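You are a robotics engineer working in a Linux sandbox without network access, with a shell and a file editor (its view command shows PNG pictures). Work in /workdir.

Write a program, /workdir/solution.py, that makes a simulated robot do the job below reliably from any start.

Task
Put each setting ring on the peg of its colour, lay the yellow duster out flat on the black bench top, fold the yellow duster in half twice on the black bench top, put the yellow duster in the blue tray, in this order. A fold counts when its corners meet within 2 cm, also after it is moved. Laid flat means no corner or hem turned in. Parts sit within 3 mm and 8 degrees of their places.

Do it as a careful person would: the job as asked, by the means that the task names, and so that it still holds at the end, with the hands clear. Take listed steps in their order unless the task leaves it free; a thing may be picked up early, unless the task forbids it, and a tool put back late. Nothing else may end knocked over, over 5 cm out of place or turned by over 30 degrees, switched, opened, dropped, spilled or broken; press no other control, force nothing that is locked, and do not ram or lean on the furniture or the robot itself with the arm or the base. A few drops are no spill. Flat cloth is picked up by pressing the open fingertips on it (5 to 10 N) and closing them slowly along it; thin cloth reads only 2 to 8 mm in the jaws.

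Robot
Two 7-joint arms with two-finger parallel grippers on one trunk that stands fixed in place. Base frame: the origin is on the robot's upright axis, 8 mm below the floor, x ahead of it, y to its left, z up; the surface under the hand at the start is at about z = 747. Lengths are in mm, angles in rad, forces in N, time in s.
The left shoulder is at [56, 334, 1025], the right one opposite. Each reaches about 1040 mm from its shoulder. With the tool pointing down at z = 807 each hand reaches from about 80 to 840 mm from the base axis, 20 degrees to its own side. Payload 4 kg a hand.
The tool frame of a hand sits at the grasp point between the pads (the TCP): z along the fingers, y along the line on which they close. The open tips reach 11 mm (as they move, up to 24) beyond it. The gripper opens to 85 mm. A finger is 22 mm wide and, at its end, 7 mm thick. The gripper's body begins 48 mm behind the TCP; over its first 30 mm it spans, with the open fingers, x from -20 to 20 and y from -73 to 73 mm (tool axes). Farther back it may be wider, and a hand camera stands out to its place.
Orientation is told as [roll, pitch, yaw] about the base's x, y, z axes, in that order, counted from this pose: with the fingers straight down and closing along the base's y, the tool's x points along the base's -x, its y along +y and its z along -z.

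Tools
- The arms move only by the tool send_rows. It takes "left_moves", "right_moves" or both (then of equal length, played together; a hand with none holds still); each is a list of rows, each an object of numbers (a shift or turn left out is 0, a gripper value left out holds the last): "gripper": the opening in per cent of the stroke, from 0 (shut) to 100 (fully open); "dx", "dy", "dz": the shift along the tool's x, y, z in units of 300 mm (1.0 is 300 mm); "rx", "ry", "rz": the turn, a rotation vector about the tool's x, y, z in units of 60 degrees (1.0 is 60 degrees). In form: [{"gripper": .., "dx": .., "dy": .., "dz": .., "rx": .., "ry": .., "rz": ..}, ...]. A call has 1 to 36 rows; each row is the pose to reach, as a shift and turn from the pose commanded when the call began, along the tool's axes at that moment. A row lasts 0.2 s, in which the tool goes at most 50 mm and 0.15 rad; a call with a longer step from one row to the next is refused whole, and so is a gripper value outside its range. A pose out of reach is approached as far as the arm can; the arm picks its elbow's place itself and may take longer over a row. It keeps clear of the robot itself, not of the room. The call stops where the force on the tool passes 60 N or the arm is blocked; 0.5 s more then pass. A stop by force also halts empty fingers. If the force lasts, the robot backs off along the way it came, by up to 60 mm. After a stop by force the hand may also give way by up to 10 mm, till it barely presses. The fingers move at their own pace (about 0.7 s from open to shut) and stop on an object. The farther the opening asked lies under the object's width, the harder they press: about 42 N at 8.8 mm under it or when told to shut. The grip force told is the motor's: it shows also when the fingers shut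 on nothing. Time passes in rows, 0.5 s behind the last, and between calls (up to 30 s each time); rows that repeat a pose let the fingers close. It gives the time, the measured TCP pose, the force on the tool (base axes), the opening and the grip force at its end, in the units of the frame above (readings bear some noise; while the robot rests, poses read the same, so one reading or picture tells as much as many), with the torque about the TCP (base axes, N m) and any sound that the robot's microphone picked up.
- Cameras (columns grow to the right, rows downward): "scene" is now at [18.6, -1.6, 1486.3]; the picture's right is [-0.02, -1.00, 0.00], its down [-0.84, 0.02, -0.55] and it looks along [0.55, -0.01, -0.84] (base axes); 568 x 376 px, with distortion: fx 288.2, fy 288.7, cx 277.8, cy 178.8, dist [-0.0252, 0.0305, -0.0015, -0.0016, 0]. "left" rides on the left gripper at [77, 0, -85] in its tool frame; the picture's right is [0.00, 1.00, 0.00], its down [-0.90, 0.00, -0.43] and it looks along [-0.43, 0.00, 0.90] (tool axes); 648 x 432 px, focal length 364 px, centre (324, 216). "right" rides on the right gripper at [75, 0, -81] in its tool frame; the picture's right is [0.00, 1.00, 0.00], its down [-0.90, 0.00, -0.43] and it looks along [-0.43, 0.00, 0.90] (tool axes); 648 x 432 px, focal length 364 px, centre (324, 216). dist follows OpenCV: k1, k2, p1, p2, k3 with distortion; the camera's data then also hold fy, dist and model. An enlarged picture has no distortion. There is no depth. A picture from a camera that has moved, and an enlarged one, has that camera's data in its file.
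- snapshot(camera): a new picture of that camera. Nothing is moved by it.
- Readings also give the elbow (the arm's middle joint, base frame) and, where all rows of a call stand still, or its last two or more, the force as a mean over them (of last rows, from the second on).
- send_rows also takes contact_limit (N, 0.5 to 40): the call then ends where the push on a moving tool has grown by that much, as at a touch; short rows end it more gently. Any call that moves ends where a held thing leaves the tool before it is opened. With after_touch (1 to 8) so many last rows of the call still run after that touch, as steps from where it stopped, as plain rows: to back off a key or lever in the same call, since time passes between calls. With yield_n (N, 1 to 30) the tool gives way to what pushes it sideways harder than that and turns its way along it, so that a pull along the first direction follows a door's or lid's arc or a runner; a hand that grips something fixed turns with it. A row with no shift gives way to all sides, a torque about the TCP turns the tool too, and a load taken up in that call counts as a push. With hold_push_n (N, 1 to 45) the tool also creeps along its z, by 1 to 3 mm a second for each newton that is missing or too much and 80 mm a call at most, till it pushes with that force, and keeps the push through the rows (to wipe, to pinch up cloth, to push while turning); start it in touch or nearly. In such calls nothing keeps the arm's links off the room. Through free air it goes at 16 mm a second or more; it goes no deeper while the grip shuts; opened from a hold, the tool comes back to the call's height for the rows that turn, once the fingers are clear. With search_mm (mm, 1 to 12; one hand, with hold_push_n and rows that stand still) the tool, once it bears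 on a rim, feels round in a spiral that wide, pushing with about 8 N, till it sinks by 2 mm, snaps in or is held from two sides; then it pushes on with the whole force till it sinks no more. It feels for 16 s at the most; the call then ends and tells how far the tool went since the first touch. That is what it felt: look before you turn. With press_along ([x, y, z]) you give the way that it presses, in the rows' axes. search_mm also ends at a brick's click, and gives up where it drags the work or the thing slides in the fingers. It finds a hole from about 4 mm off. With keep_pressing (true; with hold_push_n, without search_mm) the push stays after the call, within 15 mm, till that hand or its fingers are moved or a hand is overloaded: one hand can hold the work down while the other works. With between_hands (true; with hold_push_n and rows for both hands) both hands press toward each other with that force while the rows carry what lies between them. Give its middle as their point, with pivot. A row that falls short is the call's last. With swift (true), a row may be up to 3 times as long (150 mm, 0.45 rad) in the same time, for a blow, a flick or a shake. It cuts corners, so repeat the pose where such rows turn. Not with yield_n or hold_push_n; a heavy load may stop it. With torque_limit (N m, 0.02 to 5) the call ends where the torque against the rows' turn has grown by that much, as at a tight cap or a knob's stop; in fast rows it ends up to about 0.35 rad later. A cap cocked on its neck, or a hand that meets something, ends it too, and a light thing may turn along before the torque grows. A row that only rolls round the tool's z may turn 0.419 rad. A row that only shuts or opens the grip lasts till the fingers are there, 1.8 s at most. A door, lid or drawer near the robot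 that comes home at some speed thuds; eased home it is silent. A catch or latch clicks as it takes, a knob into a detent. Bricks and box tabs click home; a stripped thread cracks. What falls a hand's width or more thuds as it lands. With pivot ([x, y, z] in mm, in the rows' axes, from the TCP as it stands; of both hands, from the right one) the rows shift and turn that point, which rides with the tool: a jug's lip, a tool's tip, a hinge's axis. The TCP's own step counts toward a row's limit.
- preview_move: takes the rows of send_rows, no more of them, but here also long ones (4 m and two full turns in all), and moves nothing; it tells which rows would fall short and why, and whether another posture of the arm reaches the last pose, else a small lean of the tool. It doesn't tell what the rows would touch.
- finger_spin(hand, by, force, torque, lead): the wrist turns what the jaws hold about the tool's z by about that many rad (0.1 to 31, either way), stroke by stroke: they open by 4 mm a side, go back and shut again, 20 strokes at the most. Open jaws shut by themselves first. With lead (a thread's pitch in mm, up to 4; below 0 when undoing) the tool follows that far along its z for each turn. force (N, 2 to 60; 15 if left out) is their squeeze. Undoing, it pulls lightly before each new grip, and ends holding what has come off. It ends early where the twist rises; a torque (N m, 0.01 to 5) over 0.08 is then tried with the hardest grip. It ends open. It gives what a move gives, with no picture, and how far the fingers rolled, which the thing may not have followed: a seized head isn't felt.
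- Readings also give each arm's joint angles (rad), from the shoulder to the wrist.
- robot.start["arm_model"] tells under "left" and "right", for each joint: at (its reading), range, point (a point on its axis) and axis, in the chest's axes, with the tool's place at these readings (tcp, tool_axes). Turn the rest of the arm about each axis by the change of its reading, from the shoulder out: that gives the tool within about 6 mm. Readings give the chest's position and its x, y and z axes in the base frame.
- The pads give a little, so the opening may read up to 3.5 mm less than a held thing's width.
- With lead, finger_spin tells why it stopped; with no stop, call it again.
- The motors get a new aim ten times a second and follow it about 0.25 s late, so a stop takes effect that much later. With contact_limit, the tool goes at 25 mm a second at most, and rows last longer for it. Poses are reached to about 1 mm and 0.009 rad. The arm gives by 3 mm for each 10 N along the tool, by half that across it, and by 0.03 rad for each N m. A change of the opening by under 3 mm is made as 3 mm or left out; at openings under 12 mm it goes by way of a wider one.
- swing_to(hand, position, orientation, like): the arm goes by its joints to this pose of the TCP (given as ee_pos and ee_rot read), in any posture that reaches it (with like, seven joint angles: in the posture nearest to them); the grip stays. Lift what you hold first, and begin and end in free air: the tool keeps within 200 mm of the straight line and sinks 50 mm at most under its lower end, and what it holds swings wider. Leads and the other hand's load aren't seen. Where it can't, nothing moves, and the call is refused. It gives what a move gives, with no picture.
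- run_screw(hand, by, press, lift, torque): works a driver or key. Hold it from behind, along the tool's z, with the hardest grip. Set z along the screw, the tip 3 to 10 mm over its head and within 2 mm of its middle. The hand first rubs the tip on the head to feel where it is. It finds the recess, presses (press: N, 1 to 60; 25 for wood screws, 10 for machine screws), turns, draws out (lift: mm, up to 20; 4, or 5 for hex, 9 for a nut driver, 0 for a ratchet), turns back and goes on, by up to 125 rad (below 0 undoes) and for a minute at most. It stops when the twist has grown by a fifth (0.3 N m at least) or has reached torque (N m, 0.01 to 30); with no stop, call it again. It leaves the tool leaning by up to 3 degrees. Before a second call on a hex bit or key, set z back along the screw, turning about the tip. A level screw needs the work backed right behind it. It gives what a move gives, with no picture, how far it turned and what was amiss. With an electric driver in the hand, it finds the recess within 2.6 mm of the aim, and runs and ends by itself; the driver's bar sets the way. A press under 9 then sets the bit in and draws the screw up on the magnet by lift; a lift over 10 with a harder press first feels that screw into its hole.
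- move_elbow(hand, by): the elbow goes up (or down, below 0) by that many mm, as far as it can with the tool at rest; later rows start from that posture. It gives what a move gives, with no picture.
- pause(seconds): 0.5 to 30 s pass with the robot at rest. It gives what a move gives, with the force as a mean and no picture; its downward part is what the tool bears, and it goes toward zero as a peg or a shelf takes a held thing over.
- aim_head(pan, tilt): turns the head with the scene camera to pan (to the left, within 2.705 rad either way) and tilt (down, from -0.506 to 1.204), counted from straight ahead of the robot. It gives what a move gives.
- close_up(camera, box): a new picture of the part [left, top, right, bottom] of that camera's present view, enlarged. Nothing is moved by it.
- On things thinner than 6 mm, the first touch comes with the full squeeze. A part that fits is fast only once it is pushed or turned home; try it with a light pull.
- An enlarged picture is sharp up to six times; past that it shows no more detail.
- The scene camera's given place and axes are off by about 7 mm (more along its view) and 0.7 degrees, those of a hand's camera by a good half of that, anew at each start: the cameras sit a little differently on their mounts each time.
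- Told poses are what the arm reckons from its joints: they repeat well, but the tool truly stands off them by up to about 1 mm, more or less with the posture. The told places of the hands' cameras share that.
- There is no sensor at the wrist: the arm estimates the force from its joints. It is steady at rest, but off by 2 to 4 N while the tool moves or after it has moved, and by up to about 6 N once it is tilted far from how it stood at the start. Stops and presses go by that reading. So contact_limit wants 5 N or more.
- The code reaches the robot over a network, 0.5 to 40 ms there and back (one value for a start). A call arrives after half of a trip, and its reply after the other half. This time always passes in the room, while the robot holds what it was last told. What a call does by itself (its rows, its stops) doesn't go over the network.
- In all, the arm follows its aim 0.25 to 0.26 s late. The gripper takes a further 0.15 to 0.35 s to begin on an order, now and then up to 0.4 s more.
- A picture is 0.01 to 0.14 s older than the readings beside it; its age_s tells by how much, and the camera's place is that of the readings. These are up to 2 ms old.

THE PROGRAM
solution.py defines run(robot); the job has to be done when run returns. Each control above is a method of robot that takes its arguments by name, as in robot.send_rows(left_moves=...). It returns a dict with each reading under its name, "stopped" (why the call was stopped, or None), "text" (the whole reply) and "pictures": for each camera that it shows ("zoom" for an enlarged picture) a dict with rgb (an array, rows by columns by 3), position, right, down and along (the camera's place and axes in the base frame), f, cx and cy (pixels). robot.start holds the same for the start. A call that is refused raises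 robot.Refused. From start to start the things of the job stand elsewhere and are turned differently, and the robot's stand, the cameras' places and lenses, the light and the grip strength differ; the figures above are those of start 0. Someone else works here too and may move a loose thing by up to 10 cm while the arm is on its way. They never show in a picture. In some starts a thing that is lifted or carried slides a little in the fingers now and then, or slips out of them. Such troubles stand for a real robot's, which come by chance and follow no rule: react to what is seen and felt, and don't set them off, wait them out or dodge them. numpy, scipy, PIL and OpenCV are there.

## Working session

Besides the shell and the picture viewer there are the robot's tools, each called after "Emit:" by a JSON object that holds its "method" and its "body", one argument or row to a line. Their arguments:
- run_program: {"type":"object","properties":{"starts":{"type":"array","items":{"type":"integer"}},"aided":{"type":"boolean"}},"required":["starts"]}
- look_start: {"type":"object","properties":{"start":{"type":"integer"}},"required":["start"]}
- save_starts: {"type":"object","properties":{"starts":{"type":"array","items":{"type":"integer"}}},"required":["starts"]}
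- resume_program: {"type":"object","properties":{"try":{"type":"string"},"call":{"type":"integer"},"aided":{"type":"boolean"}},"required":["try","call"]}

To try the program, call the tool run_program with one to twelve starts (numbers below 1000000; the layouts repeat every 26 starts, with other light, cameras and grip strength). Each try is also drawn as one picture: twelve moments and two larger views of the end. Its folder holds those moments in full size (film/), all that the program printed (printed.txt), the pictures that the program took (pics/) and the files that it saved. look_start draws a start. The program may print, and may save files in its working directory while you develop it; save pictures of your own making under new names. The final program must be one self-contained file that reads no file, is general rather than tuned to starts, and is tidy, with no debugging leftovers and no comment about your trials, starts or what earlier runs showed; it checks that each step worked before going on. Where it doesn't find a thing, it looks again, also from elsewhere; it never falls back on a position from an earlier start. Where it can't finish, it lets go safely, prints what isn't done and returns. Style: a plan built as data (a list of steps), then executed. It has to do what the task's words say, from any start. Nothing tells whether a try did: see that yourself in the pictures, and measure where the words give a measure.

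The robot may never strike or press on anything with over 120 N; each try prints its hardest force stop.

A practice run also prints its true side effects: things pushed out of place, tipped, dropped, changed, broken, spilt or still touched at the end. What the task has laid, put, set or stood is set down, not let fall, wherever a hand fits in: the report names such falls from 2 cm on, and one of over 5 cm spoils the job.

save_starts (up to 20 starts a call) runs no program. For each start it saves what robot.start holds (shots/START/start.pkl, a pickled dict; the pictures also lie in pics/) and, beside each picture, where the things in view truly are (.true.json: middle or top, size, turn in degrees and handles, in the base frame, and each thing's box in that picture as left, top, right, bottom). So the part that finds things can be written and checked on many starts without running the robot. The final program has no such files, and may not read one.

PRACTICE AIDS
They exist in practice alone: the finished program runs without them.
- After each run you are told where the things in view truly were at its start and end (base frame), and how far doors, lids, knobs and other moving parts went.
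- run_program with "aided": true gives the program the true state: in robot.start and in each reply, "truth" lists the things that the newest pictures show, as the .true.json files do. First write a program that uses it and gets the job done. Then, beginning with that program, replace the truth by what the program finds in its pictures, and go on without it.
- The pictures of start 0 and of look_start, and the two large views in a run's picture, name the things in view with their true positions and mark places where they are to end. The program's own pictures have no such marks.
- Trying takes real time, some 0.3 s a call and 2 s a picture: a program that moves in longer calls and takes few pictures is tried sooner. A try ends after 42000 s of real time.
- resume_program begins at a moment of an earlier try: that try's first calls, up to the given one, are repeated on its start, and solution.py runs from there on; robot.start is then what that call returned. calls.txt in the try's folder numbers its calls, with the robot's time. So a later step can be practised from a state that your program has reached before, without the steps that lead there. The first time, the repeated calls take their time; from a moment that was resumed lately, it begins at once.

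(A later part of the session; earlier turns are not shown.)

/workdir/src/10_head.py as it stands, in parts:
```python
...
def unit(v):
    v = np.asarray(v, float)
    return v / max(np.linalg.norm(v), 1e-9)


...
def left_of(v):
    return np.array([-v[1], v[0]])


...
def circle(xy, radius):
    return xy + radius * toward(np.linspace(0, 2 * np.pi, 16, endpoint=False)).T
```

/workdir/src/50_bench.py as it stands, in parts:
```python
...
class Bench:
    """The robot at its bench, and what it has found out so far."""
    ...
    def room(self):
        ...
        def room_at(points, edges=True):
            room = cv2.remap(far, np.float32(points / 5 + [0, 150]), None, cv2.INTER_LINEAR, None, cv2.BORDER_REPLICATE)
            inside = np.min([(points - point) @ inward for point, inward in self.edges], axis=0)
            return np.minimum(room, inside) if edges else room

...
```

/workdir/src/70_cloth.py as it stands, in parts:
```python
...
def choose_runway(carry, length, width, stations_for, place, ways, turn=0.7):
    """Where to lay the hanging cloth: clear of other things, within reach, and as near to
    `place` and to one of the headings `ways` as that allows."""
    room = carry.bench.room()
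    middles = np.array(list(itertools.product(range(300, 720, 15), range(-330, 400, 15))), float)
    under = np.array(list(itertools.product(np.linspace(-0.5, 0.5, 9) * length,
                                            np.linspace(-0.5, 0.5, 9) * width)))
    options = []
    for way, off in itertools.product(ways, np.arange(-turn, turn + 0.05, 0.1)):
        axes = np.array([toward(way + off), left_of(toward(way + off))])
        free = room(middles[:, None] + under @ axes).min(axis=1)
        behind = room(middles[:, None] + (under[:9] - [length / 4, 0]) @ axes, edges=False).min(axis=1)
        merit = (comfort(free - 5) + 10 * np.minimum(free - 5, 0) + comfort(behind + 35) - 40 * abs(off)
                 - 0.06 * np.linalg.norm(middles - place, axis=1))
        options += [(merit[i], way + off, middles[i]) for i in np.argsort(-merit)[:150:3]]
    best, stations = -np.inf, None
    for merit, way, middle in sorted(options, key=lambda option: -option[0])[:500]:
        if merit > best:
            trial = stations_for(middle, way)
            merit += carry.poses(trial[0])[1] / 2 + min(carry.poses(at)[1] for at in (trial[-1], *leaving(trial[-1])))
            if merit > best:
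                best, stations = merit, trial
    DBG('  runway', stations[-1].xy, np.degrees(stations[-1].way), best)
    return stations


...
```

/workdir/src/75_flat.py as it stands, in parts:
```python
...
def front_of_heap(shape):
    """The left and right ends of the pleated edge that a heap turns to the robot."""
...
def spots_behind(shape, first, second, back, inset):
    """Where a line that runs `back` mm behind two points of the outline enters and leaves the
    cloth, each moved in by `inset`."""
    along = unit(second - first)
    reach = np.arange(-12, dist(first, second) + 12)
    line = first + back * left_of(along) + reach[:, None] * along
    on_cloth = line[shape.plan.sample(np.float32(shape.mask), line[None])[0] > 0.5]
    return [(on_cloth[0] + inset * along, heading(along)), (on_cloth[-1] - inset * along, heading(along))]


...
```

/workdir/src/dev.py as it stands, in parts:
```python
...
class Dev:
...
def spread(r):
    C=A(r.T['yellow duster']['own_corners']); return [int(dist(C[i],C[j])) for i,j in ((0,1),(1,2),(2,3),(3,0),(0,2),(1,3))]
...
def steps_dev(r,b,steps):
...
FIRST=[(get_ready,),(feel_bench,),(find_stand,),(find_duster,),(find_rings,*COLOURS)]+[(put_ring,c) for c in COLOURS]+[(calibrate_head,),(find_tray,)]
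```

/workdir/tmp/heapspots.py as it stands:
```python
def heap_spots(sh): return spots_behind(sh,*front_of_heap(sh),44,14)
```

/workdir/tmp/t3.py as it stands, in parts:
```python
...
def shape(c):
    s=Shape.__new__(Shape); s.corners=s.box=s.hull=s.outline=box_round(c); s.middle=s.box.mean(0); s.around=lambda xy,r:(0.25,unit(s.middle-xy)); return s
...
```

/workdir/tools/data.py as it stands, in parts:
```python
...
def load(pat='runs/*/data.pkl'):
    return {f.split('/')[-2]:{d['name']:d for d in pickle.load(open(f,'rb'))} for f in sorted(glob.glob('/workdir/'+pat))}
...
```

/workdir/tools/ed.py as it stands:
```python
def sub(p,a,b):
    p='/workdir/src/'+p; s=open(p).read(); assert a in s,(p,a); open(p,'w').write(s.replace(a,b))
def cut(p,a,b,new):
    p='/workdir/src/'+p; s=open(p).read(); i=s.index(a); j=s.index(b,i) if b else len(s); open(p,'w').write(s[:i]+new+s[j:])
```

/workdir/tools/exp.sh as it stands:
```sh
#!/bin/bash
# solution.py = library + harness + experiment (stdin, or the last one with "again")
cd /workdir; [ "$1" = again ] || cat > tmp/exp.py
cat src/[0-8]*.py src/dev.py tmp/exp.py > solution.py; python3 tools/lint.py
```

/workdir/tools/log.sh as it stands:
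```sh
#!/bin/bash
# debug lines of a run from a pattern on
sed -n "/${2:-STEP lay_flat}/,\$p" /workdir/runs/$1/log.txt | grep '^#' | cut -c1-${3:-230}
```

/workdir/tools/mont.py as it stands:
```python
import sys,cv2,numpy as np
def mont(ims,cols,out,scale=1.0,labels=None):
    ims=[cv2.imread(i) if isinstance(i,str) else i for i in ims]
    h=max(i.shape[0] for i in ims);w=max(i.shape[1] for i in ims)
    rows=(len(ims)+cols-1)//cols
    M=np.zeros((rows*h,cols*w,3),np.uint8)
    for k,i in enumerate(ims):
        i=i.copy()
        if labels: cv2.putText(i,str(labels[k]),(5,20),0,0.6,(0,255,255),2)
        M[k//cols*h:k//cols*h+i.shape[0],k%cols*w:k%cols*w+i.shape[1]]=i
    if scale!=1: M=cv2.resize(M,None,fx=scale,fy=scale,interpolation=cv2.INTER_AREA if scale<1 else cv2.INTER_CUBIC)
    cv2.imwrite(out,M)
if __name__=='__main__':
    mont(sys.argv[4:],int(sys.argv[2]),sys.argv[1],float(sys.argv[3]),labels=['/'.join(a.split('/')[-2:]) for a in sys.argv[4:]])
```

View /workdir/tmp/b.png

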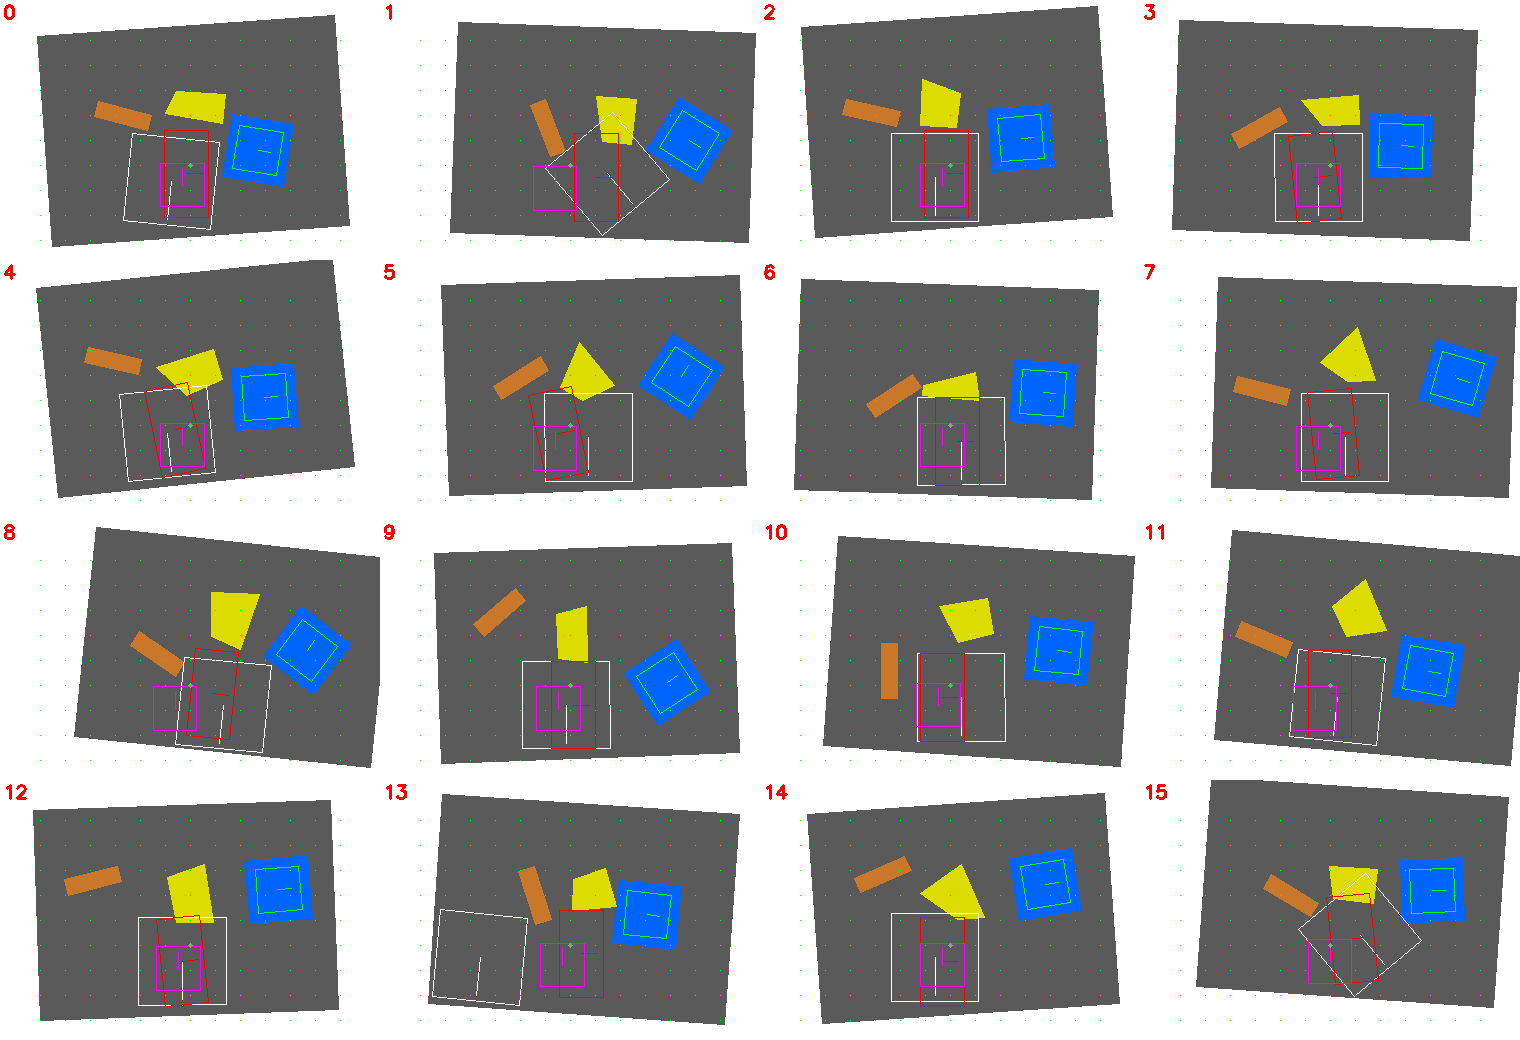

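```bash
cd /workdir && PYTHONPATH=tools python3 - <<'E'
from ed import *
sub('50_bench.py','return np.minimum(room, inside) if edges else room','return np.minimum(room, 18 + 0.6 * inside) if edges else room')
sub('70_cloth.py','range(300, 720, 15), range(-330, 400, 15)','range(320, 700, 8), range(-300, 400, 10)')
sub('70_cloth.py','''    under = np.array(list(itertools.product(np.linspace(-0.5, 0.5, 9) * length,
                                            np.linspace(-0.5, 0.5, 9) * width)))''','''    shares = np.linspace(-0.5, 0.5, 21)
    under = np.array([p for p in itertools.product(shares, shares) if 0.5 in np.abs(p)]) * (length, width)''')
sub('70_cloth.py','under[:9]','under[:21]')
sub('70_cloth.py','[:150:3]]','[np.arange(20) ** 2]]')
E
python3 tmp/t3.py | cut -c1-150 | sed -n '1,2p;9p;14p;16p'
cat >> tmp/heapspots.py <<'E'
def heap_spots(sh):
    e=front_of_heap(sh); sp=spots_behind(sh,*e,44,14)
    if s==8: print(e,sp)
    return sp
E
python3 tmp/t1.py | cut -c1-300
```

```text
 0 | g(40, 99, (0.0)) way163 room18 arm-42 | g(41, 99, (0.0)) way-90 room42 arm-6 | g(100, 10, (0.0)) way-0 room85 arm0 | g(161, 99, (0.0)) way-99 roo
 1 | g(38, 99, (0.0)) way174 room12 arm-202 | g(64, 8, (0.2)) way-90 room43 arm-202 | g(90, 10, (0.0)) way-0 room40 arm0 | g(161, 99, (0.0)) way-122 r
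 8 | g(37, 99, (0.0)) way174 room36 arm-65 | g(61, -2, (0.0)) way-90 room35 arm-332 | g(90, 10, (0.0)) way-0 room40 arm0 | g(161, 99, (0.0)) way-37 ro
13 | g(37, 99, (0.0)) way174 room23 arm-57 | g(1, 99, (0.6)) way-90 room32 arm-162 | g(103, 10, (0.0)) way-0 room74 arm0 | g(162, 99, (0.0)) way-96 ro
15 | g(39, 99, (0.0)) way151 room12 arm-247 | g(11, 3, (0.2)) way-84 room38 arm-378 | g(87, 10, (0.0)) way-0 room47 arm0 | g(174, 99, (0.0)) way-88 ro
0 111; 1 99; 2 120; 3 123; 4 115; 5 115; 6 103; 7 108; (array([693.5, -92.5]), array([ 643.5, -202.5])) [(array([ 726.10767201, -127.09392614]), -1.9974238199217726), (array([ 697.55526885, -189.90921309]), -1.9974238199217726)]
(array([693.5, -92.5]), array([ 643.5, -202.5])) [(array([ 726.10767201, -127.09392614]), -1.9974238199217726), (array([ 697.55526885, -189.90921309]), -1.9974238199217726)]
8 69; 9 111; 10 132; 11 136; 13 131; 14 124; 15 126; 
```

```bash
cd /workdir && PYTHONPATH=tools python3 - <<'E'
from ed import *
sub('70_cloth.py','range(-300, 400, 10)','range(-240, 220, 10)')
sub('75_flat.py','''    line = first + back * left_of(along) + reach[:, None] * along
''','''    inward = unit(shape.plan.grid[shape.mask].mean(axis=0) - (first + second) / 2)
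    line = first + back * inward + reach[:, None] * along
''')
E
python3 tmp/t3.py | cut -c1-100 | sed -n '1,3p;9p;14p;16p'; python3 tmp/t1.py | grep -v array | cut -c1-300
tools/exp.sh <<'E'
def run(robot):
    r=Dev(robot,False); b=Bench(r)
    steps_dev(r,b,FIRST+[(lay_flat,),(fold_once,),(fold_again,),(put_in_tray,)])
    print(spread(r),f'{time.time()-r.t0:.0f}s')
E
```

```text
 0 | g(40, 99, (0.0)) way174 room17 arm-42 | g(94, 78, (0.0)) way-90 room42 arm-6 | g(100, 10, (0.0)
 1 | g(38, 99, (0.0)) way174 room12 arm-202 | g(64, 8, (0.2)) way-90 room43 arm-202 | g(90, 10, (0.0
 2 | g(39, 99, (0.0)) way180 room27 arm-45 | g(142, 60, (0.0)) way-79 room38 arm-1 | g(102, 10, (0.0
 8 | g(37, 99, (0.0)) way174 room36 arm-65 | g(61, -2, (0.0)) way-90 room35 arm-332 | g(90, 10, (0.0
13 | g(37, 99, (0.0)) way180 room7 arm-32 | g(200, 67, (0.0)) way-90 room32 arm-6 | g(103, 10, (0.0)
15 | g(39, 99, (0.0)) way151 room15 arm-234 | g(41, -4, (0.2)) way-84 room38 arm-544 | g(87, 10, (0.
8 69; 9 117; 10 138; 11 134; 13 135; 14 134; 15 126; 
```

Emit:
{"method": "run_program", "body": {
  "starts": [0,4,5,8,13,15],
  "aided": true
}}

```text
start 0: the program ran to its end; ended at 459 s after 228 calls; force stops 0; side effects: none; picture: runs/040_start0/film.png
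truly, at the start (base frame, mm): wooden peg stand middle [696.0, 267.0, 766.0], turned 75.0 degrees; white-banded setting ring middle [662.0, 454.0, 754.0], turned 118.0 degrees; blue-banded setting ring middle [471.0, 411.0, 754.0], turned -167.0 degrees; green-banded setting ring middle [348.0, 120.0, 754.0], turned -132.0 degrees; red-banded setting ring middle [406.0, 462.0, 754.0], turned -8.0 degrees; yellow duster middle [745.0, -39.0, 770.0], its own corners [[665.0, 9.0, 748.0], [665.0, -128.0, 748.0], [812.0, -10.0, 774.0], [707.0, 97.0, 748.0]], 23% lying open; black bench top top [636.0, -14.0, 747.0], turned -86.0 degrees; tray top [559.0, -272.0, 751.0], turned -99.0 degrees; blue tray middle [559.0, -272.0, 760.0], turned -99.0 degrees
truly, at the end (base frame, mm): wooden peg stand middle [694.0, 265.0, 766.0], turned 75.0 degrees; white-banded setting ring middle [672.0, 183.0, 772.0], turned 146.0 degrees; blue-banded setting ring middle [685.0, 232.0, 772.0], turned -140.0 degrees; green-banded setting ring middle [699.0, 285.0, 772.0], turned -65.0 degrees; red-banded setting ring middle [715.0, 343.0, 772.0], turned 1.0 degrees; yellow duster middle [557.0, -276.0, 758.0], its own corners [[655.0, -214.0, 757.0], [653.0, -212.0, 755.0], [652.0, -209.0, 754.0], [654.0, -210.0, 752.0]], 24% lying open; black bench top top [636.0, -14.0, 747.0], turned -86.0 degrees; tray top [559.0, -272.0, 751.0], turned -99.0 degrees; blue tray middle [559.0, -272.0, 760.0], turned -99.0 degrees; orange rubber stop middle [480.0, 702.0, 756.0], turned -86.0 degrees; brass thumb nut middle [347.0, 744.0, 755.0], turned -86.0 degrees
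[3, 3, 3, 6, 6, 3] 1436s

start 4: the program ran to its end; ended at 389 s after 198 calls; force stops 0; side effects: none; picture: runs/040_start4/film.png
truly, at the start (base frame, mm): wooden peg stand middle [756.0, 307.0, 758.0], turned -103.0 degrees; white-banded setting ring middle [636.0, 167.0, 746.0], turned 34.0 degrees; blue-banded setting ring middle [582.0, 121.0, 746.0], turned -87.0 degrees; green-banded setting ring middle [509.0, 41.0, 746.0], turned 97.0 degrees; red-banded setting ring middle [538.0, 317.0, 746.0], turned -87.0 degrees; yellow duster middle [734.0, -12.0, 760.0], its own corners [[618.0, 13.0, 740.0], [682.0, -128.0, 740.0], [766.0, 18.0, 796.0], [691.0, 137.0, 761.0]], 22% lying open; black bench top top [691.0, -23.0, 739.0], turned -84.0 degrees; tray top [611.0, -299.0, 743.0], turned -86.0 degrees; blue tray middle [611.0, -299.0, 751.0], turned -86.0 degrees
truly, at the end (base frame, mm): wooden peg stand middle [756.0, 307.0, 758.0], turned -103.0 degrees; white-banded setting ring middle [776.0, 390.0, 764.0], turned 95.0 degrees; blue-banded setting ring middle [764.0, 341.0, 764.0], turned -25.0 degrees; green-banded setting ring middle [751.0, 288.0, 764.0], turned 166.0 degrees; red-banded setting ring middle [737.0, 230.0, 764.0], turned -54.0 degrees; yellow duster middle [456.0, 47.0, 743.0], its own corners [[280.0, 215.0, 740.0], [292.0, -132.0, 742.0], [585.0, -3.0, 740.0], [602.0, 192.0, 749.0]], 85% lying open; black bench top top [691.0, -23.0, 739.0], turned -84.0 degrees; tray top [611.0, -299.0, 743.0], turned -86.0 degrees; blue tray middle [611.0, -299.0, 751.0], turned -86.0 degrees
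SETBACK 198 lay_flat the duster does not lie flat yet
[347, 320, 195, 322, 374, 448] 1167s

start 5: the program ran to its end; ended at 272 s after 165 calls; force stops 0; side effects: none; picture: runs/040_start5/film.png
truly, at the start (base frame, mm): wooden peg stand middle [687.0, 196.0, 768.0], turned 122.0 degrees; white-banded setting ring middle [386.0, 174.0, 756.0], turned -158.0 degrees; blue-banded setting ring middle [613.0, -3.0, 756.0], turned -176.0 degrees; green-banded setting ring middle [560.0, 192.0, 756.0], turned -94.0 degrees; red-banded setting ring middle [574.0, 353.0, 756.0], turned 134.0 degrees; yellow duster middle [712.0, -58.0, 767.0], its own corners [[628.0, -46.0, 750.0], [660.0, -179.0, 749.0], [759.0, -29.0, 749.0], [649.0, 37.0, 749.0]], 25% lying open; black bench top top [658.0, -97.0, 749.0], turned -88.0 degrees; tray top [694.0, -447.0, 753.0], turned -123.0 degrees; blue tray middle [694.0, -447.0, 761.0], turned -123.0 degrees
truly, at the end (base frame, mm): wooden peg stand middle [686.0, 196.0, 768.0], turned 122.0 degrees; white-banded setting ring middle [732.0, 124.0, 774.0], turned -150.0 degrees; blue-banded setting ring middle [705.0, 166.0, 774.0], turned 172.0 degrees; green-banded setting ring middle [676.0, 212.0, 774.0], turned -95.0 degrees; red-banded setting ring middle [644.0, 264.0, 774.0], turned 119.0 degrees; yellow duster middle [490.0, 33.0, 751.0], its own corners [[672.0, 102.0, 757.0], [670.0, 98.0, 749.0], [320.0, 127.0, 751.0], [328.0, 131.0, 749.0]], 50% lying open; black bench top top [658.0, -97.0, 749.0], turned -88.0 degrees; tray top [694.0, -447.0, 753.0], turned -123.0 degrees; brass thumb nut middle [397.0, 671.0, 757.0], turned -88.0 degrees; blue push knob middle [390.0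, 741.0, 762.0], turned -88.0 degrees
SETBACK 39 put_ring stopped in row 6 (left hand): the held thing left the tool; the commanded pose is now the measured one
SETBACK 65 put_ring stopped in row 5 (left hand): the held thing left the tool; the commanded pose is now the measured one
SETBACK 165 fold_once the first fold is not even
[9, 351, 9, 345, 352, 343] 655s

start 8: the program ran to its end; ended at 250 s after 165 calls; force stops 0; side effects: none; picture: runs/040_start8/film.png
truly, at the start (base frame, mm): wooden peg stand middle [624.0, 130.0, 752.0], turned -124.0 degrees; white-banded setting ring middle [511.0, 290.0, 740.0], turned -84.0 degrees; blue-banded setting ring middle [461.0, 189.0, 740.0], turned 108.0 degrees; green-banded setting ring middle [716.0, 340.0, 740.0], turned -166.0 degrees; red-banded setting ring middle [413.0, 70.0, 740.0], turned -103.0 degrees; yellow duster middle [774.0, -171.0, 751.0], its own corners [[715.0, -105.0, 735.0], [644.0, -203.0, 734.0], [850.0, -207.0, 734.0], [871.0, -85.0, 734.0]], 28% lying open; black bench top top [651.0, -173.0, 733.0], turned -96.0 degrees; tray top [638.0, -469.0, 737.0], turned -127.0 degrees; blue tray middle [638.0, -469.0, 745.0], turned -127.0 degrees; orange rubber stop middle [611.0, 559.0, 741.0], turned -96.0 degrees
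truly, at the end (base frame, mm): wooden peg stand middle [624.0, 130.0, 752.0], turned -125.0 degrees; white-banded setting ring middle [659.0, 195.0, 764.0], turned -68.0 degrees; blue-banded setting ring middle [644.0, 159.0, 758.0], turned 145.0 degrees; green-banded setting ring middle [612.0, 114.0, 758.0], turned 115.0 degrees; red-banded setting ring middle [578.0, 65.0, 758.0], turned -54.0 degrees; yellow duster middle [774.0, -171.0, 751.0], its own corners [[715.0, -105.0, 735.0], [644.0, -203.0, 734.0], [850.0, -207.0, 734.0], [871.0, -85.0, 734.0]], 28% lying open; black bench top top [651.0, -173.0, 733.0], turned -96.0 degrees; tray top [638.0, -469.0, 737.0], turned -127.0 degrees; blue tray middle [638.0, -469.0, 745.0], turned -127.0 degrees
SETBACK 50 put_ring the white ring is not seen on its peg
SETBACK 75 put_ring no loose white ring was found
SETBACK 99 put_ring no loose white ring was found
SETBACK 122 put_ring stopped in row 7 (left hand): the held thing left the tool; the commanded pose is now the measured one
SETBACK 165 lay_flat the left hand fell short of its pose
[121, 206, 123, 157, 169, 255] 247s

start 13: the program ran to its end; ended at 58 s after 25 calls; force stops 0; side effects: none; picture: runs/040_start13/film.png
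truly, at the start (base frame, mm): wooden peg stand middle [698.0, 140.0, 749.0], turned -162.0 degrees; white-banded setting ring middle [560.0, 312.0, 737.0], turned 52.0 degrees; blue-banded setting ring middle [517.0, 112.0, 737.0], turned 46.0 degrees; green-banded setting ring middle [679.0, 366.0, 737.0], turned 80.0 degrees; red-banded setting ring middle [490.0, 339.0, 737.0], turned -130.0 degrees; yellow duster middle [702.0, -101.0, 748.0], its own corners [[639.0, -11.0, 731.0], [596.0, -147.0, 731.0], [782.0, -119.0, 732.0], [683.0, 5.0, 731.0]], 24% lying open; black bench top top [643.0, -55.0, 730.0], turned -94.0 degrees; tray top [621.0, -309.0, 734.0], turned -96.0 degrees; blue tray middle [621.0, -309.0, 743.0], turned -96.0 degrees
truly, at the end (base frame, mm): wooden peg stand middle [698.0, 140.0, 749.0], turned -162.0 degrees; white-banded setting ring middle [560.0, 312.0, 737.0], turned 52.0 degrees; blue-banded setting ring middle [517.0, 112.0, 737.0], turned 46.0 degrees; green-banded setting ring middle [679.0, 366.0, 737.0], turned 80.0 degrees; red-banded setting ring middle [490.0, 339.0, 737.0], turned -130.0 degrees; yellow duster middle [702.0, -101.0, 748.0], its own corners [[639.0, -11.0, 731.0], [596.0, -147.0, 731.0], [782.0, -119.0, 732.0], [683.0, 5.0, 731.0]], 24% lying open; black bench top top [643.0, -55.0, 730.0], turned -94.0 degrees; tray top [621.0, -309.0, 734.0], turned -96.0 degrees; blue tray middle [621.0, -309.0, 743.0], turned -96.0 degrees
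SETBACK 25 find_stand the pegs were not seen well enough
[142, 188, 158, 46, 179, 175] 45s

start 15: the program ran to its end; ended at 273 s after 142 calls; force stops 0; side effects: gc cloth is still touched; picture: runs/040_start15/film.png
truly, at the start (base frame, mm): wooden peg stand middle [697.0, 156.0, 763.0], turned -121.0 degrees; white-banded setting ring middle [588.0, 272.0, 751.0], turned -135.0 degrees; blue-banded setting ring middle [775.0, 367.0, 751.0], turned 157.0 degrees; green-banded setting ring middle [689.0, 320.0, 751.0], turned -107.0 degrees; red-banded setting ring middle [486.0, 267.0, 751.0], turned 147.0 degrees; yellow duster middle [761.0, -96.0, 766.0], its own corners [[685.0, -15.0, 745.0], [666.0, -175.0, 745.0], [821.0, -80.0, 776.0], [776.0, 17.0, 745.0]], 20% lying open; black bench top top [712.0, -90.0, 744.0], turned -94.0 degrees; tray top [717.0, -410.0, 748.0], turned -88.0 degrees
truly, at the end (base frame, mm): wooden peg stand middle [695.0, 155.0, 763.0], turned -122.0 degrees; white-banded setting ring middle [740.0, 228.0, 769.0], turned -109.0 degrees; blue-banded setting ring middle [713.0, 185.0, 769.0], turned 176.0 degrees; green-banded setting ring middle [685.0, 138.0, 769.0], turned -88.0 degrees; red-banded setting ring middle [653.0, 87.0, 769.0], turned 167.0 degrees; yellow duster middle [470.0, -111.0, 832.0], its own corners [[646.0, -91.0, 760.0], [641.0, -141.0, 762.0], [297.0, -128.0, 745.0], [311.0, -87.0, 745.0]], 10% lying open; black bench top top [712.0, -90.0, 744.0], turned -94.0 degrees; tray top [717.0, -410.0, 748.0], turned -88.0 degrees; blue tray middle [717.0, -410.0, 756.0], turned -88.0 degrees
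SETBACK 142 fold_once the right hand fell short of its pose
[48, 344, 43, 336, 352, 334] 746s
```

```bash
cd /workdir && for s in 0 4; do echo == $s; tools/log.sh 040_start$s | grep -v -E 'TRUE|strayed 0|grips' | cut -c1-110; done; python3 tools/mont.py tmp/a.png 7 0.48 $(ls -tr runs/040_start0/[vw]*.png | sort -t/ -k3.2 | sed -n '3,20p') ;  python3 tools/mont.py tmp/b.png 7 0.48 $(ls runs/040_start4/[vw]*.png | sort -t/ -k3.2 | sed -n '3,30p')
```

```text
== 0
#100 STEP lay_flat
#108   pinch [4.4, 2.9]
#111   span 212.72
#112   runway [569.8  77.8] 3.43 -0.85
#114   hem 195.58 47.33 11.7 13.47
#117   hem 260.62 14.59 7.93 17.53
#122   rect [296.3 257.6 259.9 260.7] misfit 28.95 blunt 48.4 wavy 17.0 area 1.02
#122   hem 260.69 13.85 5.72 17.0
#128   pinch [1.6, 2.0]
#128   runway [323.9  57.9] 175.82 -7.49
#130   widths [1.6, 2.0] [-2.2, 1.0]
#135   rect [275.7 276.7 255.9 316. ] misfit 35.95 blunt 49.48 wavy 27.82 area 1.16
#135   hem 255.86 23.91 46.24 27.82
#140   pinch [2.3, 2.0]
#144   span 280.07
#145   runway [569.8  77.8] 3.43 -0.85
#147   hem 346.64 37.77 16.44 13.95
#150   hem 352.42 34.03 15.53 26.99
#153   hem 352.14 25.97 14.84 10.21
#159   rect [351.2 324.5 312.8 290.1] misfit 32.32 blunt 34.51 wavy 34.29 area 1.0
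#159   hem 351.17 28.09 16.25 9.63
#164   pinch [2.3, 2.3]
#167   runway [569.8  77.8] 3.43 -0.85
#169   hem 355.74 10.95 11.38 5.11
#175   rect [356.7 313.4 357.6 315.5] misfit 22.5 blunt 8.86 wavy 6.05 area 1.01
#175   hem 356.74 9.99 12.54 5.74
#181   pinch [1.6, 2.0]
#181   runway [228.   49.9] 183.7 -51.23
#184   widths [1.6, 2.0] [-1.7, 1.9]
#189   rect [353.  348.7 352.8 352.7] misfit 3.09 blunt 14.02 wavy 11.48 area 1.05
#189 STEP fold_once
#191   rect [352.5 353.8 351.8 348.8] misfit 2.93 blunt 11.6 wavy 9.16 area 1.05
#196   pinch [2.3, 2.0]
#196   runway [438.6 -15.5] -84.27 -6.1
#202   rect [177.6 361.1 178.1 348.1] misfit 9.33 blunt 11.19 wavy 6.11 area 1.07
#202 STEP fold_again
#204   rect [178.6 359.1 179.  347.1] misfit 7.34 blunt 11.4 wavy 6.76 area 1.07
#209   pinch [4.0, 3.2]
#209   runway [490.3  -0. ] -0.0 -3.92
#215   rect [185.  175.6 171.8 175.1] misfit 9.09 blunt 13.11 wavy 5.74 area 1.08
#215 STEP put_in_tray
#222   pinch [4.0]
#228   rect [164.1 166.9 184.2 172.4] misfit 11.82 blunt 15.3 wavy 13.05 area 1.01
== 4
#100 STEP lay_flat
#106   strayed 18.37
#108   pinch [2.4, 4.0]
#111   span 213.22
#112   runway [577.4  72.9] 5.71 -0.12
#114   hem 262.53 16.87 19.48 20.81
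#119   rect [260.8 265.3 231.9 311.2] misfit 45.86 blunt 52.59 wavy 23.93 area 1.13
#119   hem 260.8 16.09 20.1 21.42
#125   pinch [2.0, 6.0]
#125   runway [357.9   3.9] 205.19 -9.7
#127   widths [2.0, 2.4] [0.6, 1.2]
#132   rect [258.3 323.2 280.8 344.3] misfit 44.62 blunt 37.3 wavy 15.51 area 1.12
#132   hem 280.85 37.73 15.14 9.04
#137   pinch [3.2, 2.8]
#140   span 271.63
#141   runway [577.4  72.9] 5.71 -0.12
#143   hem 280.3 35.63 33.81 7.68
#146   hem 270.07 33.38 31.48 7.11
#149   hem 284.19 31.06 31.91 6.84
#155   rect [284.  326.8 302.5 313.6] misfit 22.31 blunt 14.54 wavy 8.26 area 1.03
#155   hem 284.02 29.44 29.67 7.05
#160   pinch [2.8, 2.0]
#163   span 266.26
#164   runway [577.4  72.9] 5.71 -0.12
#166   hem 276.9 9.94 17.77 5.16
#172   rect [276.9 311.5 294.7 313. ] misfit 21.51 blunt 21.72 wavy 10.22 area 1.02
#172   hem 276.9 9.94 19.43 5.17
#178   pinch [1.6, 3.6]
#178   runway [332.8  43.2] 188.31 -12.12
#180   widths [1.6, 2.4] [0.9, 1.2]
#185   rect [267.  345.7 278.8 347.1] misfit 40.21 blunt 34.31 wavy 19.26 area 1.11
#185   hem 278.82 19.42 31.39 5.2
#190   pinch [3.6, 4.0]
#193   span 274.7
#194   runway [577.4  72.9] 5.71 -0.12
#196   hem 348.24 17.47 16.44 5.16
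#198 SETBACK the duster does not lie flat yet
```

View /workdir/tmp/a.png

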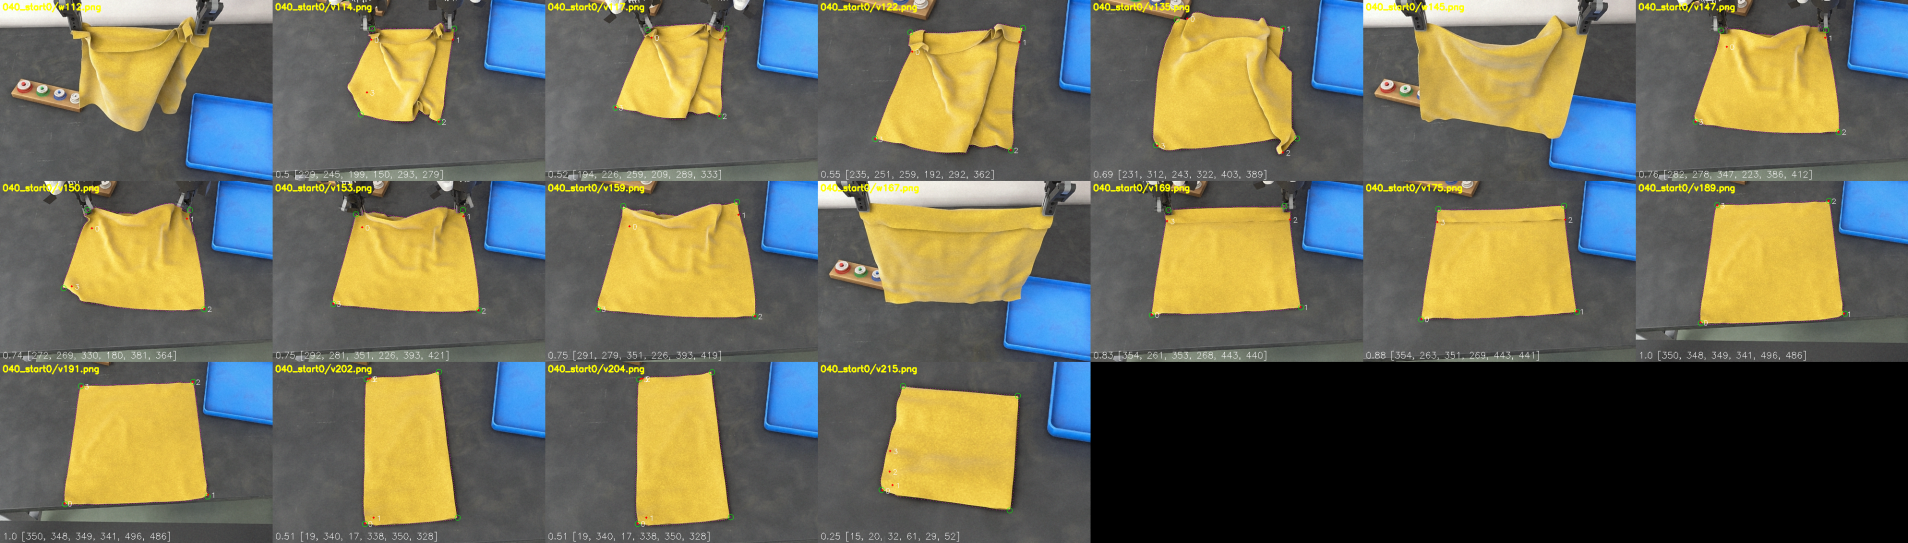

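View /workdir/tmp/b.png

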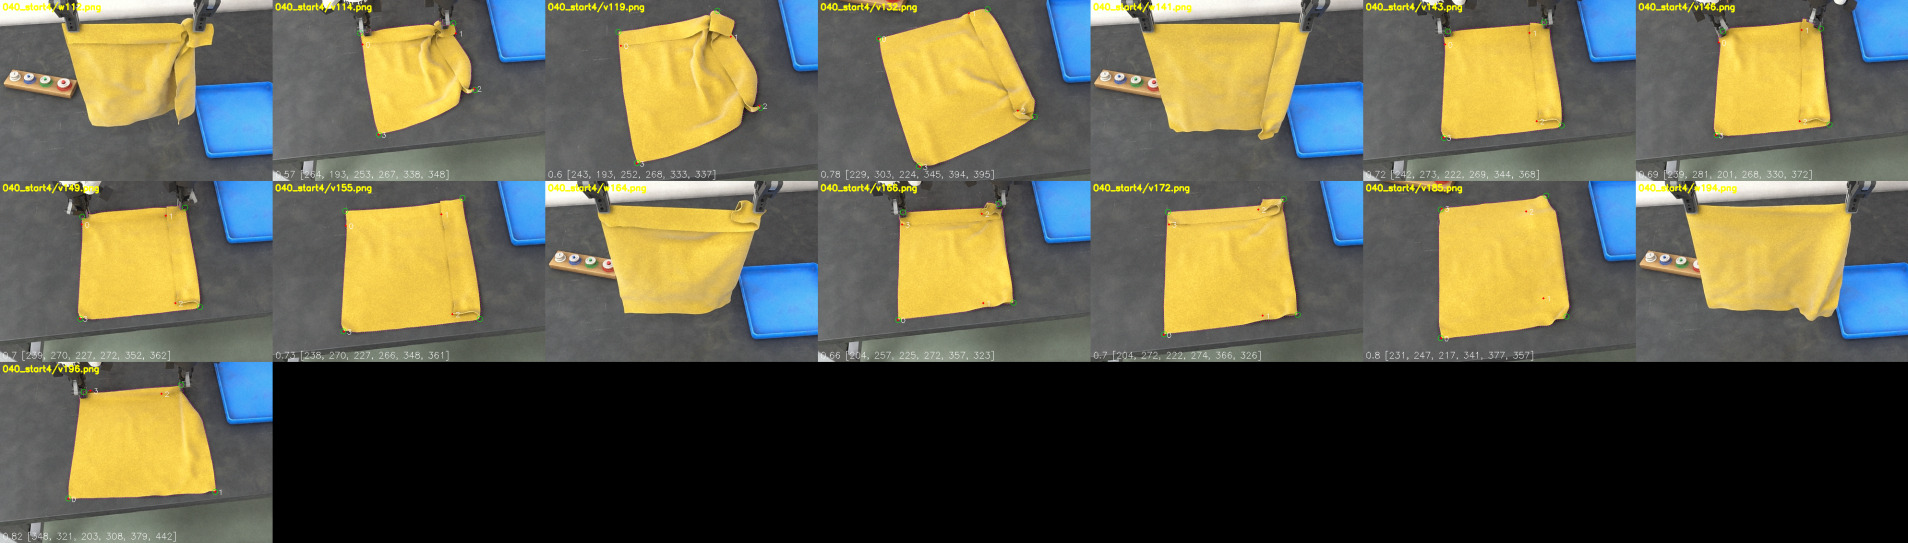

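```bash
cd /workdir && tools/log.sh 040_start0 'STEP fold_once' | grep -E 'TRUE|grips'| cut -c1-200; for s in 5 15; do echo == $s; tools/log.sh 040_start$s | grep -v -E 'strayed 0' | cut -c1-170; done; tail -4 runs/040_start15/log.txt | cut -c1-420; python3 tools/mont.py tmp/a.png 5 0.66 runs/040_start0/v{191,204,215}.png  $(ls runs/040_start5/[v]*.png | sed -n '3,20p' | tail -4) $(ls runs/040_start15/[v]*.png | tail -3)
```

```text
#191 TRUE 1.0 [350, 348, 349, 341, 496, 486] [[202, 225, 748], [224, -125, 759], [572, -106, 752], [543, 242, 758]]
#191   grips ('left', [512.7,  70.1], [183.3,  -0. ,  -0. ]) ('right', [261. ,  55.4], [183.3,  -0. ,  -0. ]) 83.26
#202 TRUE 0.51 [19, 340, 17, 338, 350, 328] [[247, 126, 750], [259, 111, 748], [596, 157, 748], [584, 159, 761]]
#204 TRUE 0.51 [19, 340, 17, 338, 350, 328] [[247, 126, 750], [259, 111, 748], [596, 157, 748], [584, 159, 761]]
#204   grips ('left', [420.4, 117.3], [276.7,   0. ,  -0. ]) ('right', [434.6,  -2.7], [96.7, -0. ,  0. ]) 12.85
#215 TRUE 0.25 [15, 20, 32, 61, 29, 52] [[367, 100, 750], [376, 87, 748], [396, 93, 748], [428, 95, 749]]
#217 TRUE 0.25 [15, 20, 32, 61, 29, 52] [[367, 100, 750], [376, 87, 748], [396, 93, 748], [428, 95, 749]]
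#217   grips ('right', [506.1,  -0.6], [264.8,  -0. ,  -0. ]) inf
#228 TRUE 0.24 [3, 3, 3, 6, 6, 3] [[655, -214, 757], [653, -212, 755], [652, -209, 754], [654, -210, 752]]
== 5
#119 STEP lay_flat
#122 TRUE 0.25 [139, 179, 128, 84, 135, 216] [[624, -44, 749], [660, -179, 749], [759, -29, 749], [649, 37, 749]]
#122   grips ('left', [646.2, -34.3], [288. ,  -2.7,   8.2]) ('right', [ 681.8, -143.7], [108.,  -0.,   0.]) 46.09
#127   pinch [3.5, 3.1]
#130   span 236.42
#131   runway [641.9 -65.8] 1.83 -9.21
#133 TRUE 0.64 [268, 206, 353, 191, 359, 374] [[595, 50, 751], [626, -217, 761], [426, -267, 749], [407, 86, 749]]
#133   hem 350.52 16.44 14.6 12.0
#138 TRUE 0.7 [274, 207, 352, 183, 364, 368] [[589, 61, 751], [626, -210, 771], [427, -266, 749], [407, 86, 749]]
#138   rect [352.8 270.2 301.  264. ] misfit 58.03 blunt 32.73 wavy 15.23 area 1.09
#138   hem 352.75 16.44 12.38 12.07
#138   grips ('left', [417. ,  73.4], [227.4,  -0. ,  -0. ]) ('right', [ 438.2, -256.6], [142.2,  -0. ,   0. ]) 209.09
#144   pinch [2.3, 2.3]
#144   runway [325.7 -54.6] 178.01 -44.21
#147   widths [2.3, 2.0] [0.3, -0.3]
#152 TRUE 0.98 [346, 345, 338, 345, 490, 481] [[663, 107, 755], [646, -239, 749], [301, -224, 759], [318, 114, 749]]
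#152   rect [341.2 348.8 348.1 346.4] misfit 4.86 blunt 16.02 wavy 10.53 area 1.06
#152 STEP fold_once
#154 TRUE 0.98 [346, 345, 338, 345, 490, 481] [[663, 107, 755], [646, -239, 749], [301, -224, 759], [318, 114, 749]]
#154   rect [343.2 347.7 348.1 345.4] misfit 2.85 blunt 16.05 wavy 10.53 area 1.06
#154   grips ('right', [608.9, -62.9], [178.2,  -0. ,   0. ]) ('left', [363.3, -55.1], [178.2,  -0. ,   0. ]) 50.7
#159   pinch [2.3, 2.0]
#159   runway [489.5 -44.3] -95.73 -13.93
#165 TRUE 0.5 [9, 351, 9, 345, 352, 343] [[672, 102, 757], [670, 98, 749], [320, 127, 751], [328, 131, 749]]
#165   rect [180.6 343.5 178.2 356.8] misfit 10.75 blunt 21.96 wavy 18.66 area 1.1
#165 SETBACK the first fold is not even
== 15
#95 STEP lay_flat
#98 TRUE 0.2 [161, 184, 111, 96, 153, 221] [[685, -15, 745], [666, -175, 745], [821, -80, 776], [776, 17, 745]]
#98   grips ('left', [721.6, -43.7], [262.5,   4.5,  34.1]) ('right', [ 706.7, -156.7], [82.5,  0. ,  0. ]) 110.31
#103   pinch [2.4, 3.2]
#106   span 280.28
#107   runway [ 585.9 -105.3] 2.07 -36.08
#109 TRUE 0.34 [334, 288, 146, 171, 82, 421] [[561, 56, 752], [573, -278, 750], [500, 1, 745], [396, 104, 746]]
#109   hem 390.85 52.85 32.36 13.28
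#112 TRUE 0.65 [317, 163, 334, 246, 386, 377] [[557, 55, 751], [560, -262, 752], [401, -299, 755], [313, 24, 745]]
#112   hem 322.47 15.09 31.4 19.02
#115 TRUE 0.69 [341, 247, 298, 264, 405, 412] [[563, 61, 754], [578, -280, 761], [331, -272, 755], [301, 25, 745]]
#115   hem 324.23 16.91 13.7 9.0
#120 TRUE 0.71 [341, 226, 299, 256, 401, 399] [[551, 67, 747], [571, -274, 745], [345, -278, 756], [299, 18, 745]]
#120   rect [324.4 269.6 332.7 302.8] misfit 36.83 blunt 22.91 wavy 30.34 area 1.0
#120   hem 324.36 16.65 10.84 8.54
#120   grips ('left', [309.3,   9.5], [54.3,  0. ,  0. ]) ('right', [ 357.9, -289. ], [148.4,  -0. ,   0. ]) 146.3
#126   pinch [2.7, 2.7]
#126   runway [307.9 -95. ] 177.95 -57.76
#129   widths [2.7, 2.7] [1.6, -1.1]
#134 TRUE 0.99 [343, 350, 343, 347, 499, 479] [[646, 56, 750], [630, -287, 766], [280, -284, 746], [299, 59, 745]]
#134   rect [362.1 346.1 349.1 345.6] misfit 11.47 blunt 14.26 wavy 8.79 area 1.04
#134 STEP fold_once
#136 TRUE 0.99 [343, 350, 343, 347, 499, 479] [[646, 56, 750], [630, -287, 766], [280, -284, 746], [299, 59, 745]]
#136   rect [362.1 346.1 349.1 345.6] misfit 11.47 blunt 14.8 wavy 8.79 area 1.04
#136   grips ('right', [ 594.2, -114.5], [178.6,  -0. ,   0. ]) ('left', [ 338.6, -108.3], [178.6,  -0. ,   0. ]) 56.31
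#141   pinch [2.4, 2.4]
#141   runway [ 489.6 -134.1] -95.73 -15.33
#142 SETBACK the right hand fell short of its pose
#141   pinch [2.4, 2.4]
#141   runway [ 489.6 -134.1] -95.73 -15.33
>> 142 send_ 26 12s t272.9 | l [338.7, -108.7, 925.1] y178 F[-1.9, -1.3, 0.4] w2.4 e150 j-1.1 | r [595.4, -114.4, 944.7] y178 F[-0.1, -0.5, -0.2] w2.4 e-191 j-0.3 left hand out of reach, approached as far as the arm can: row 7 (row 7: the arm would meet the other arm; short by 22.0 mm and 0.0 rad)
#142 SETBACK the right hand fell short of its pose
```

View /workdir/tmp/a.png

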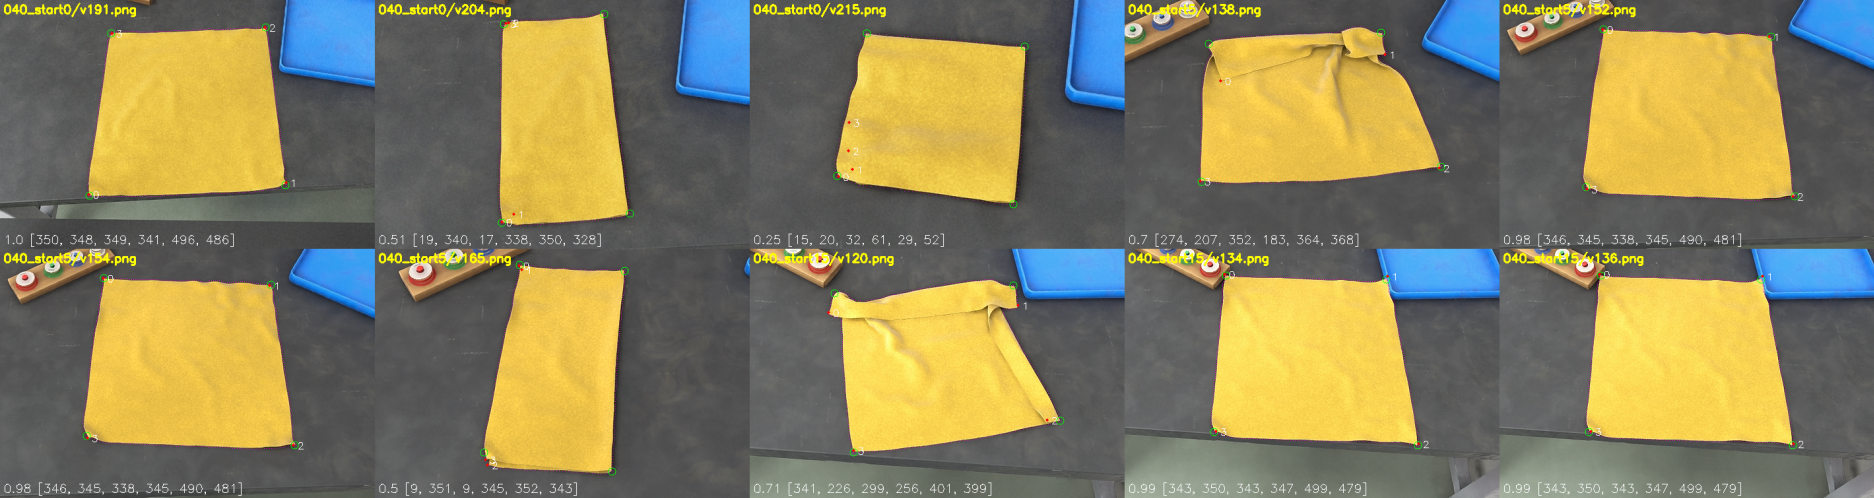

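```bash
cd /workdir && cat > tools/corners.py <<'E'
import sys,pickle,numpy as np,cv2
rows=[]
for a in sys.argv[1:]:
    run,n=a.split(':'); S=[s for s in pickle.load(open(f'/workdir/runs/{run}/shapes.pkl','rb')) if s['n']==int(n)][0]; r=[]
    for i,c in enumerate(S['truth']['own_corners']):
        u=S['lens']@(S['axes'].T@(np.array(c)-S['place'])); u=u[:2]/u[2]
        im=cv2.resize(cv2.getRectSubPix(S['rgb'],(56,56),(float(u[0]),float(u[1])))[:,:,::-1],None,fx=3.4,fy=3.4,interpolation=cv2.INTER_CUBIC)
        cv2.circle(im,(95,95),2,(0,0,255),-1); cv2.putText(im,f"{a[9:]} c{i} z{c[2]-S['z']+2:.0f}",(2,12),0,0.4,(255,255,255),1); r.append(im)
    rows.append(np.hstack(r))
if len(rows)%2: rows.append(rows[0]*0)
cv2.imwrite('/workdir/tmp/a.png',np.vstack([np.hstack(rows[i:i+2]) for i in range(0,len(rows),2)]))
E
python3 tools/corners.py 040_start0:191 040_start5:154 040_start15:136 038_start2:129 040_start0:204 040_start5:165
```

```text
(no output)
```

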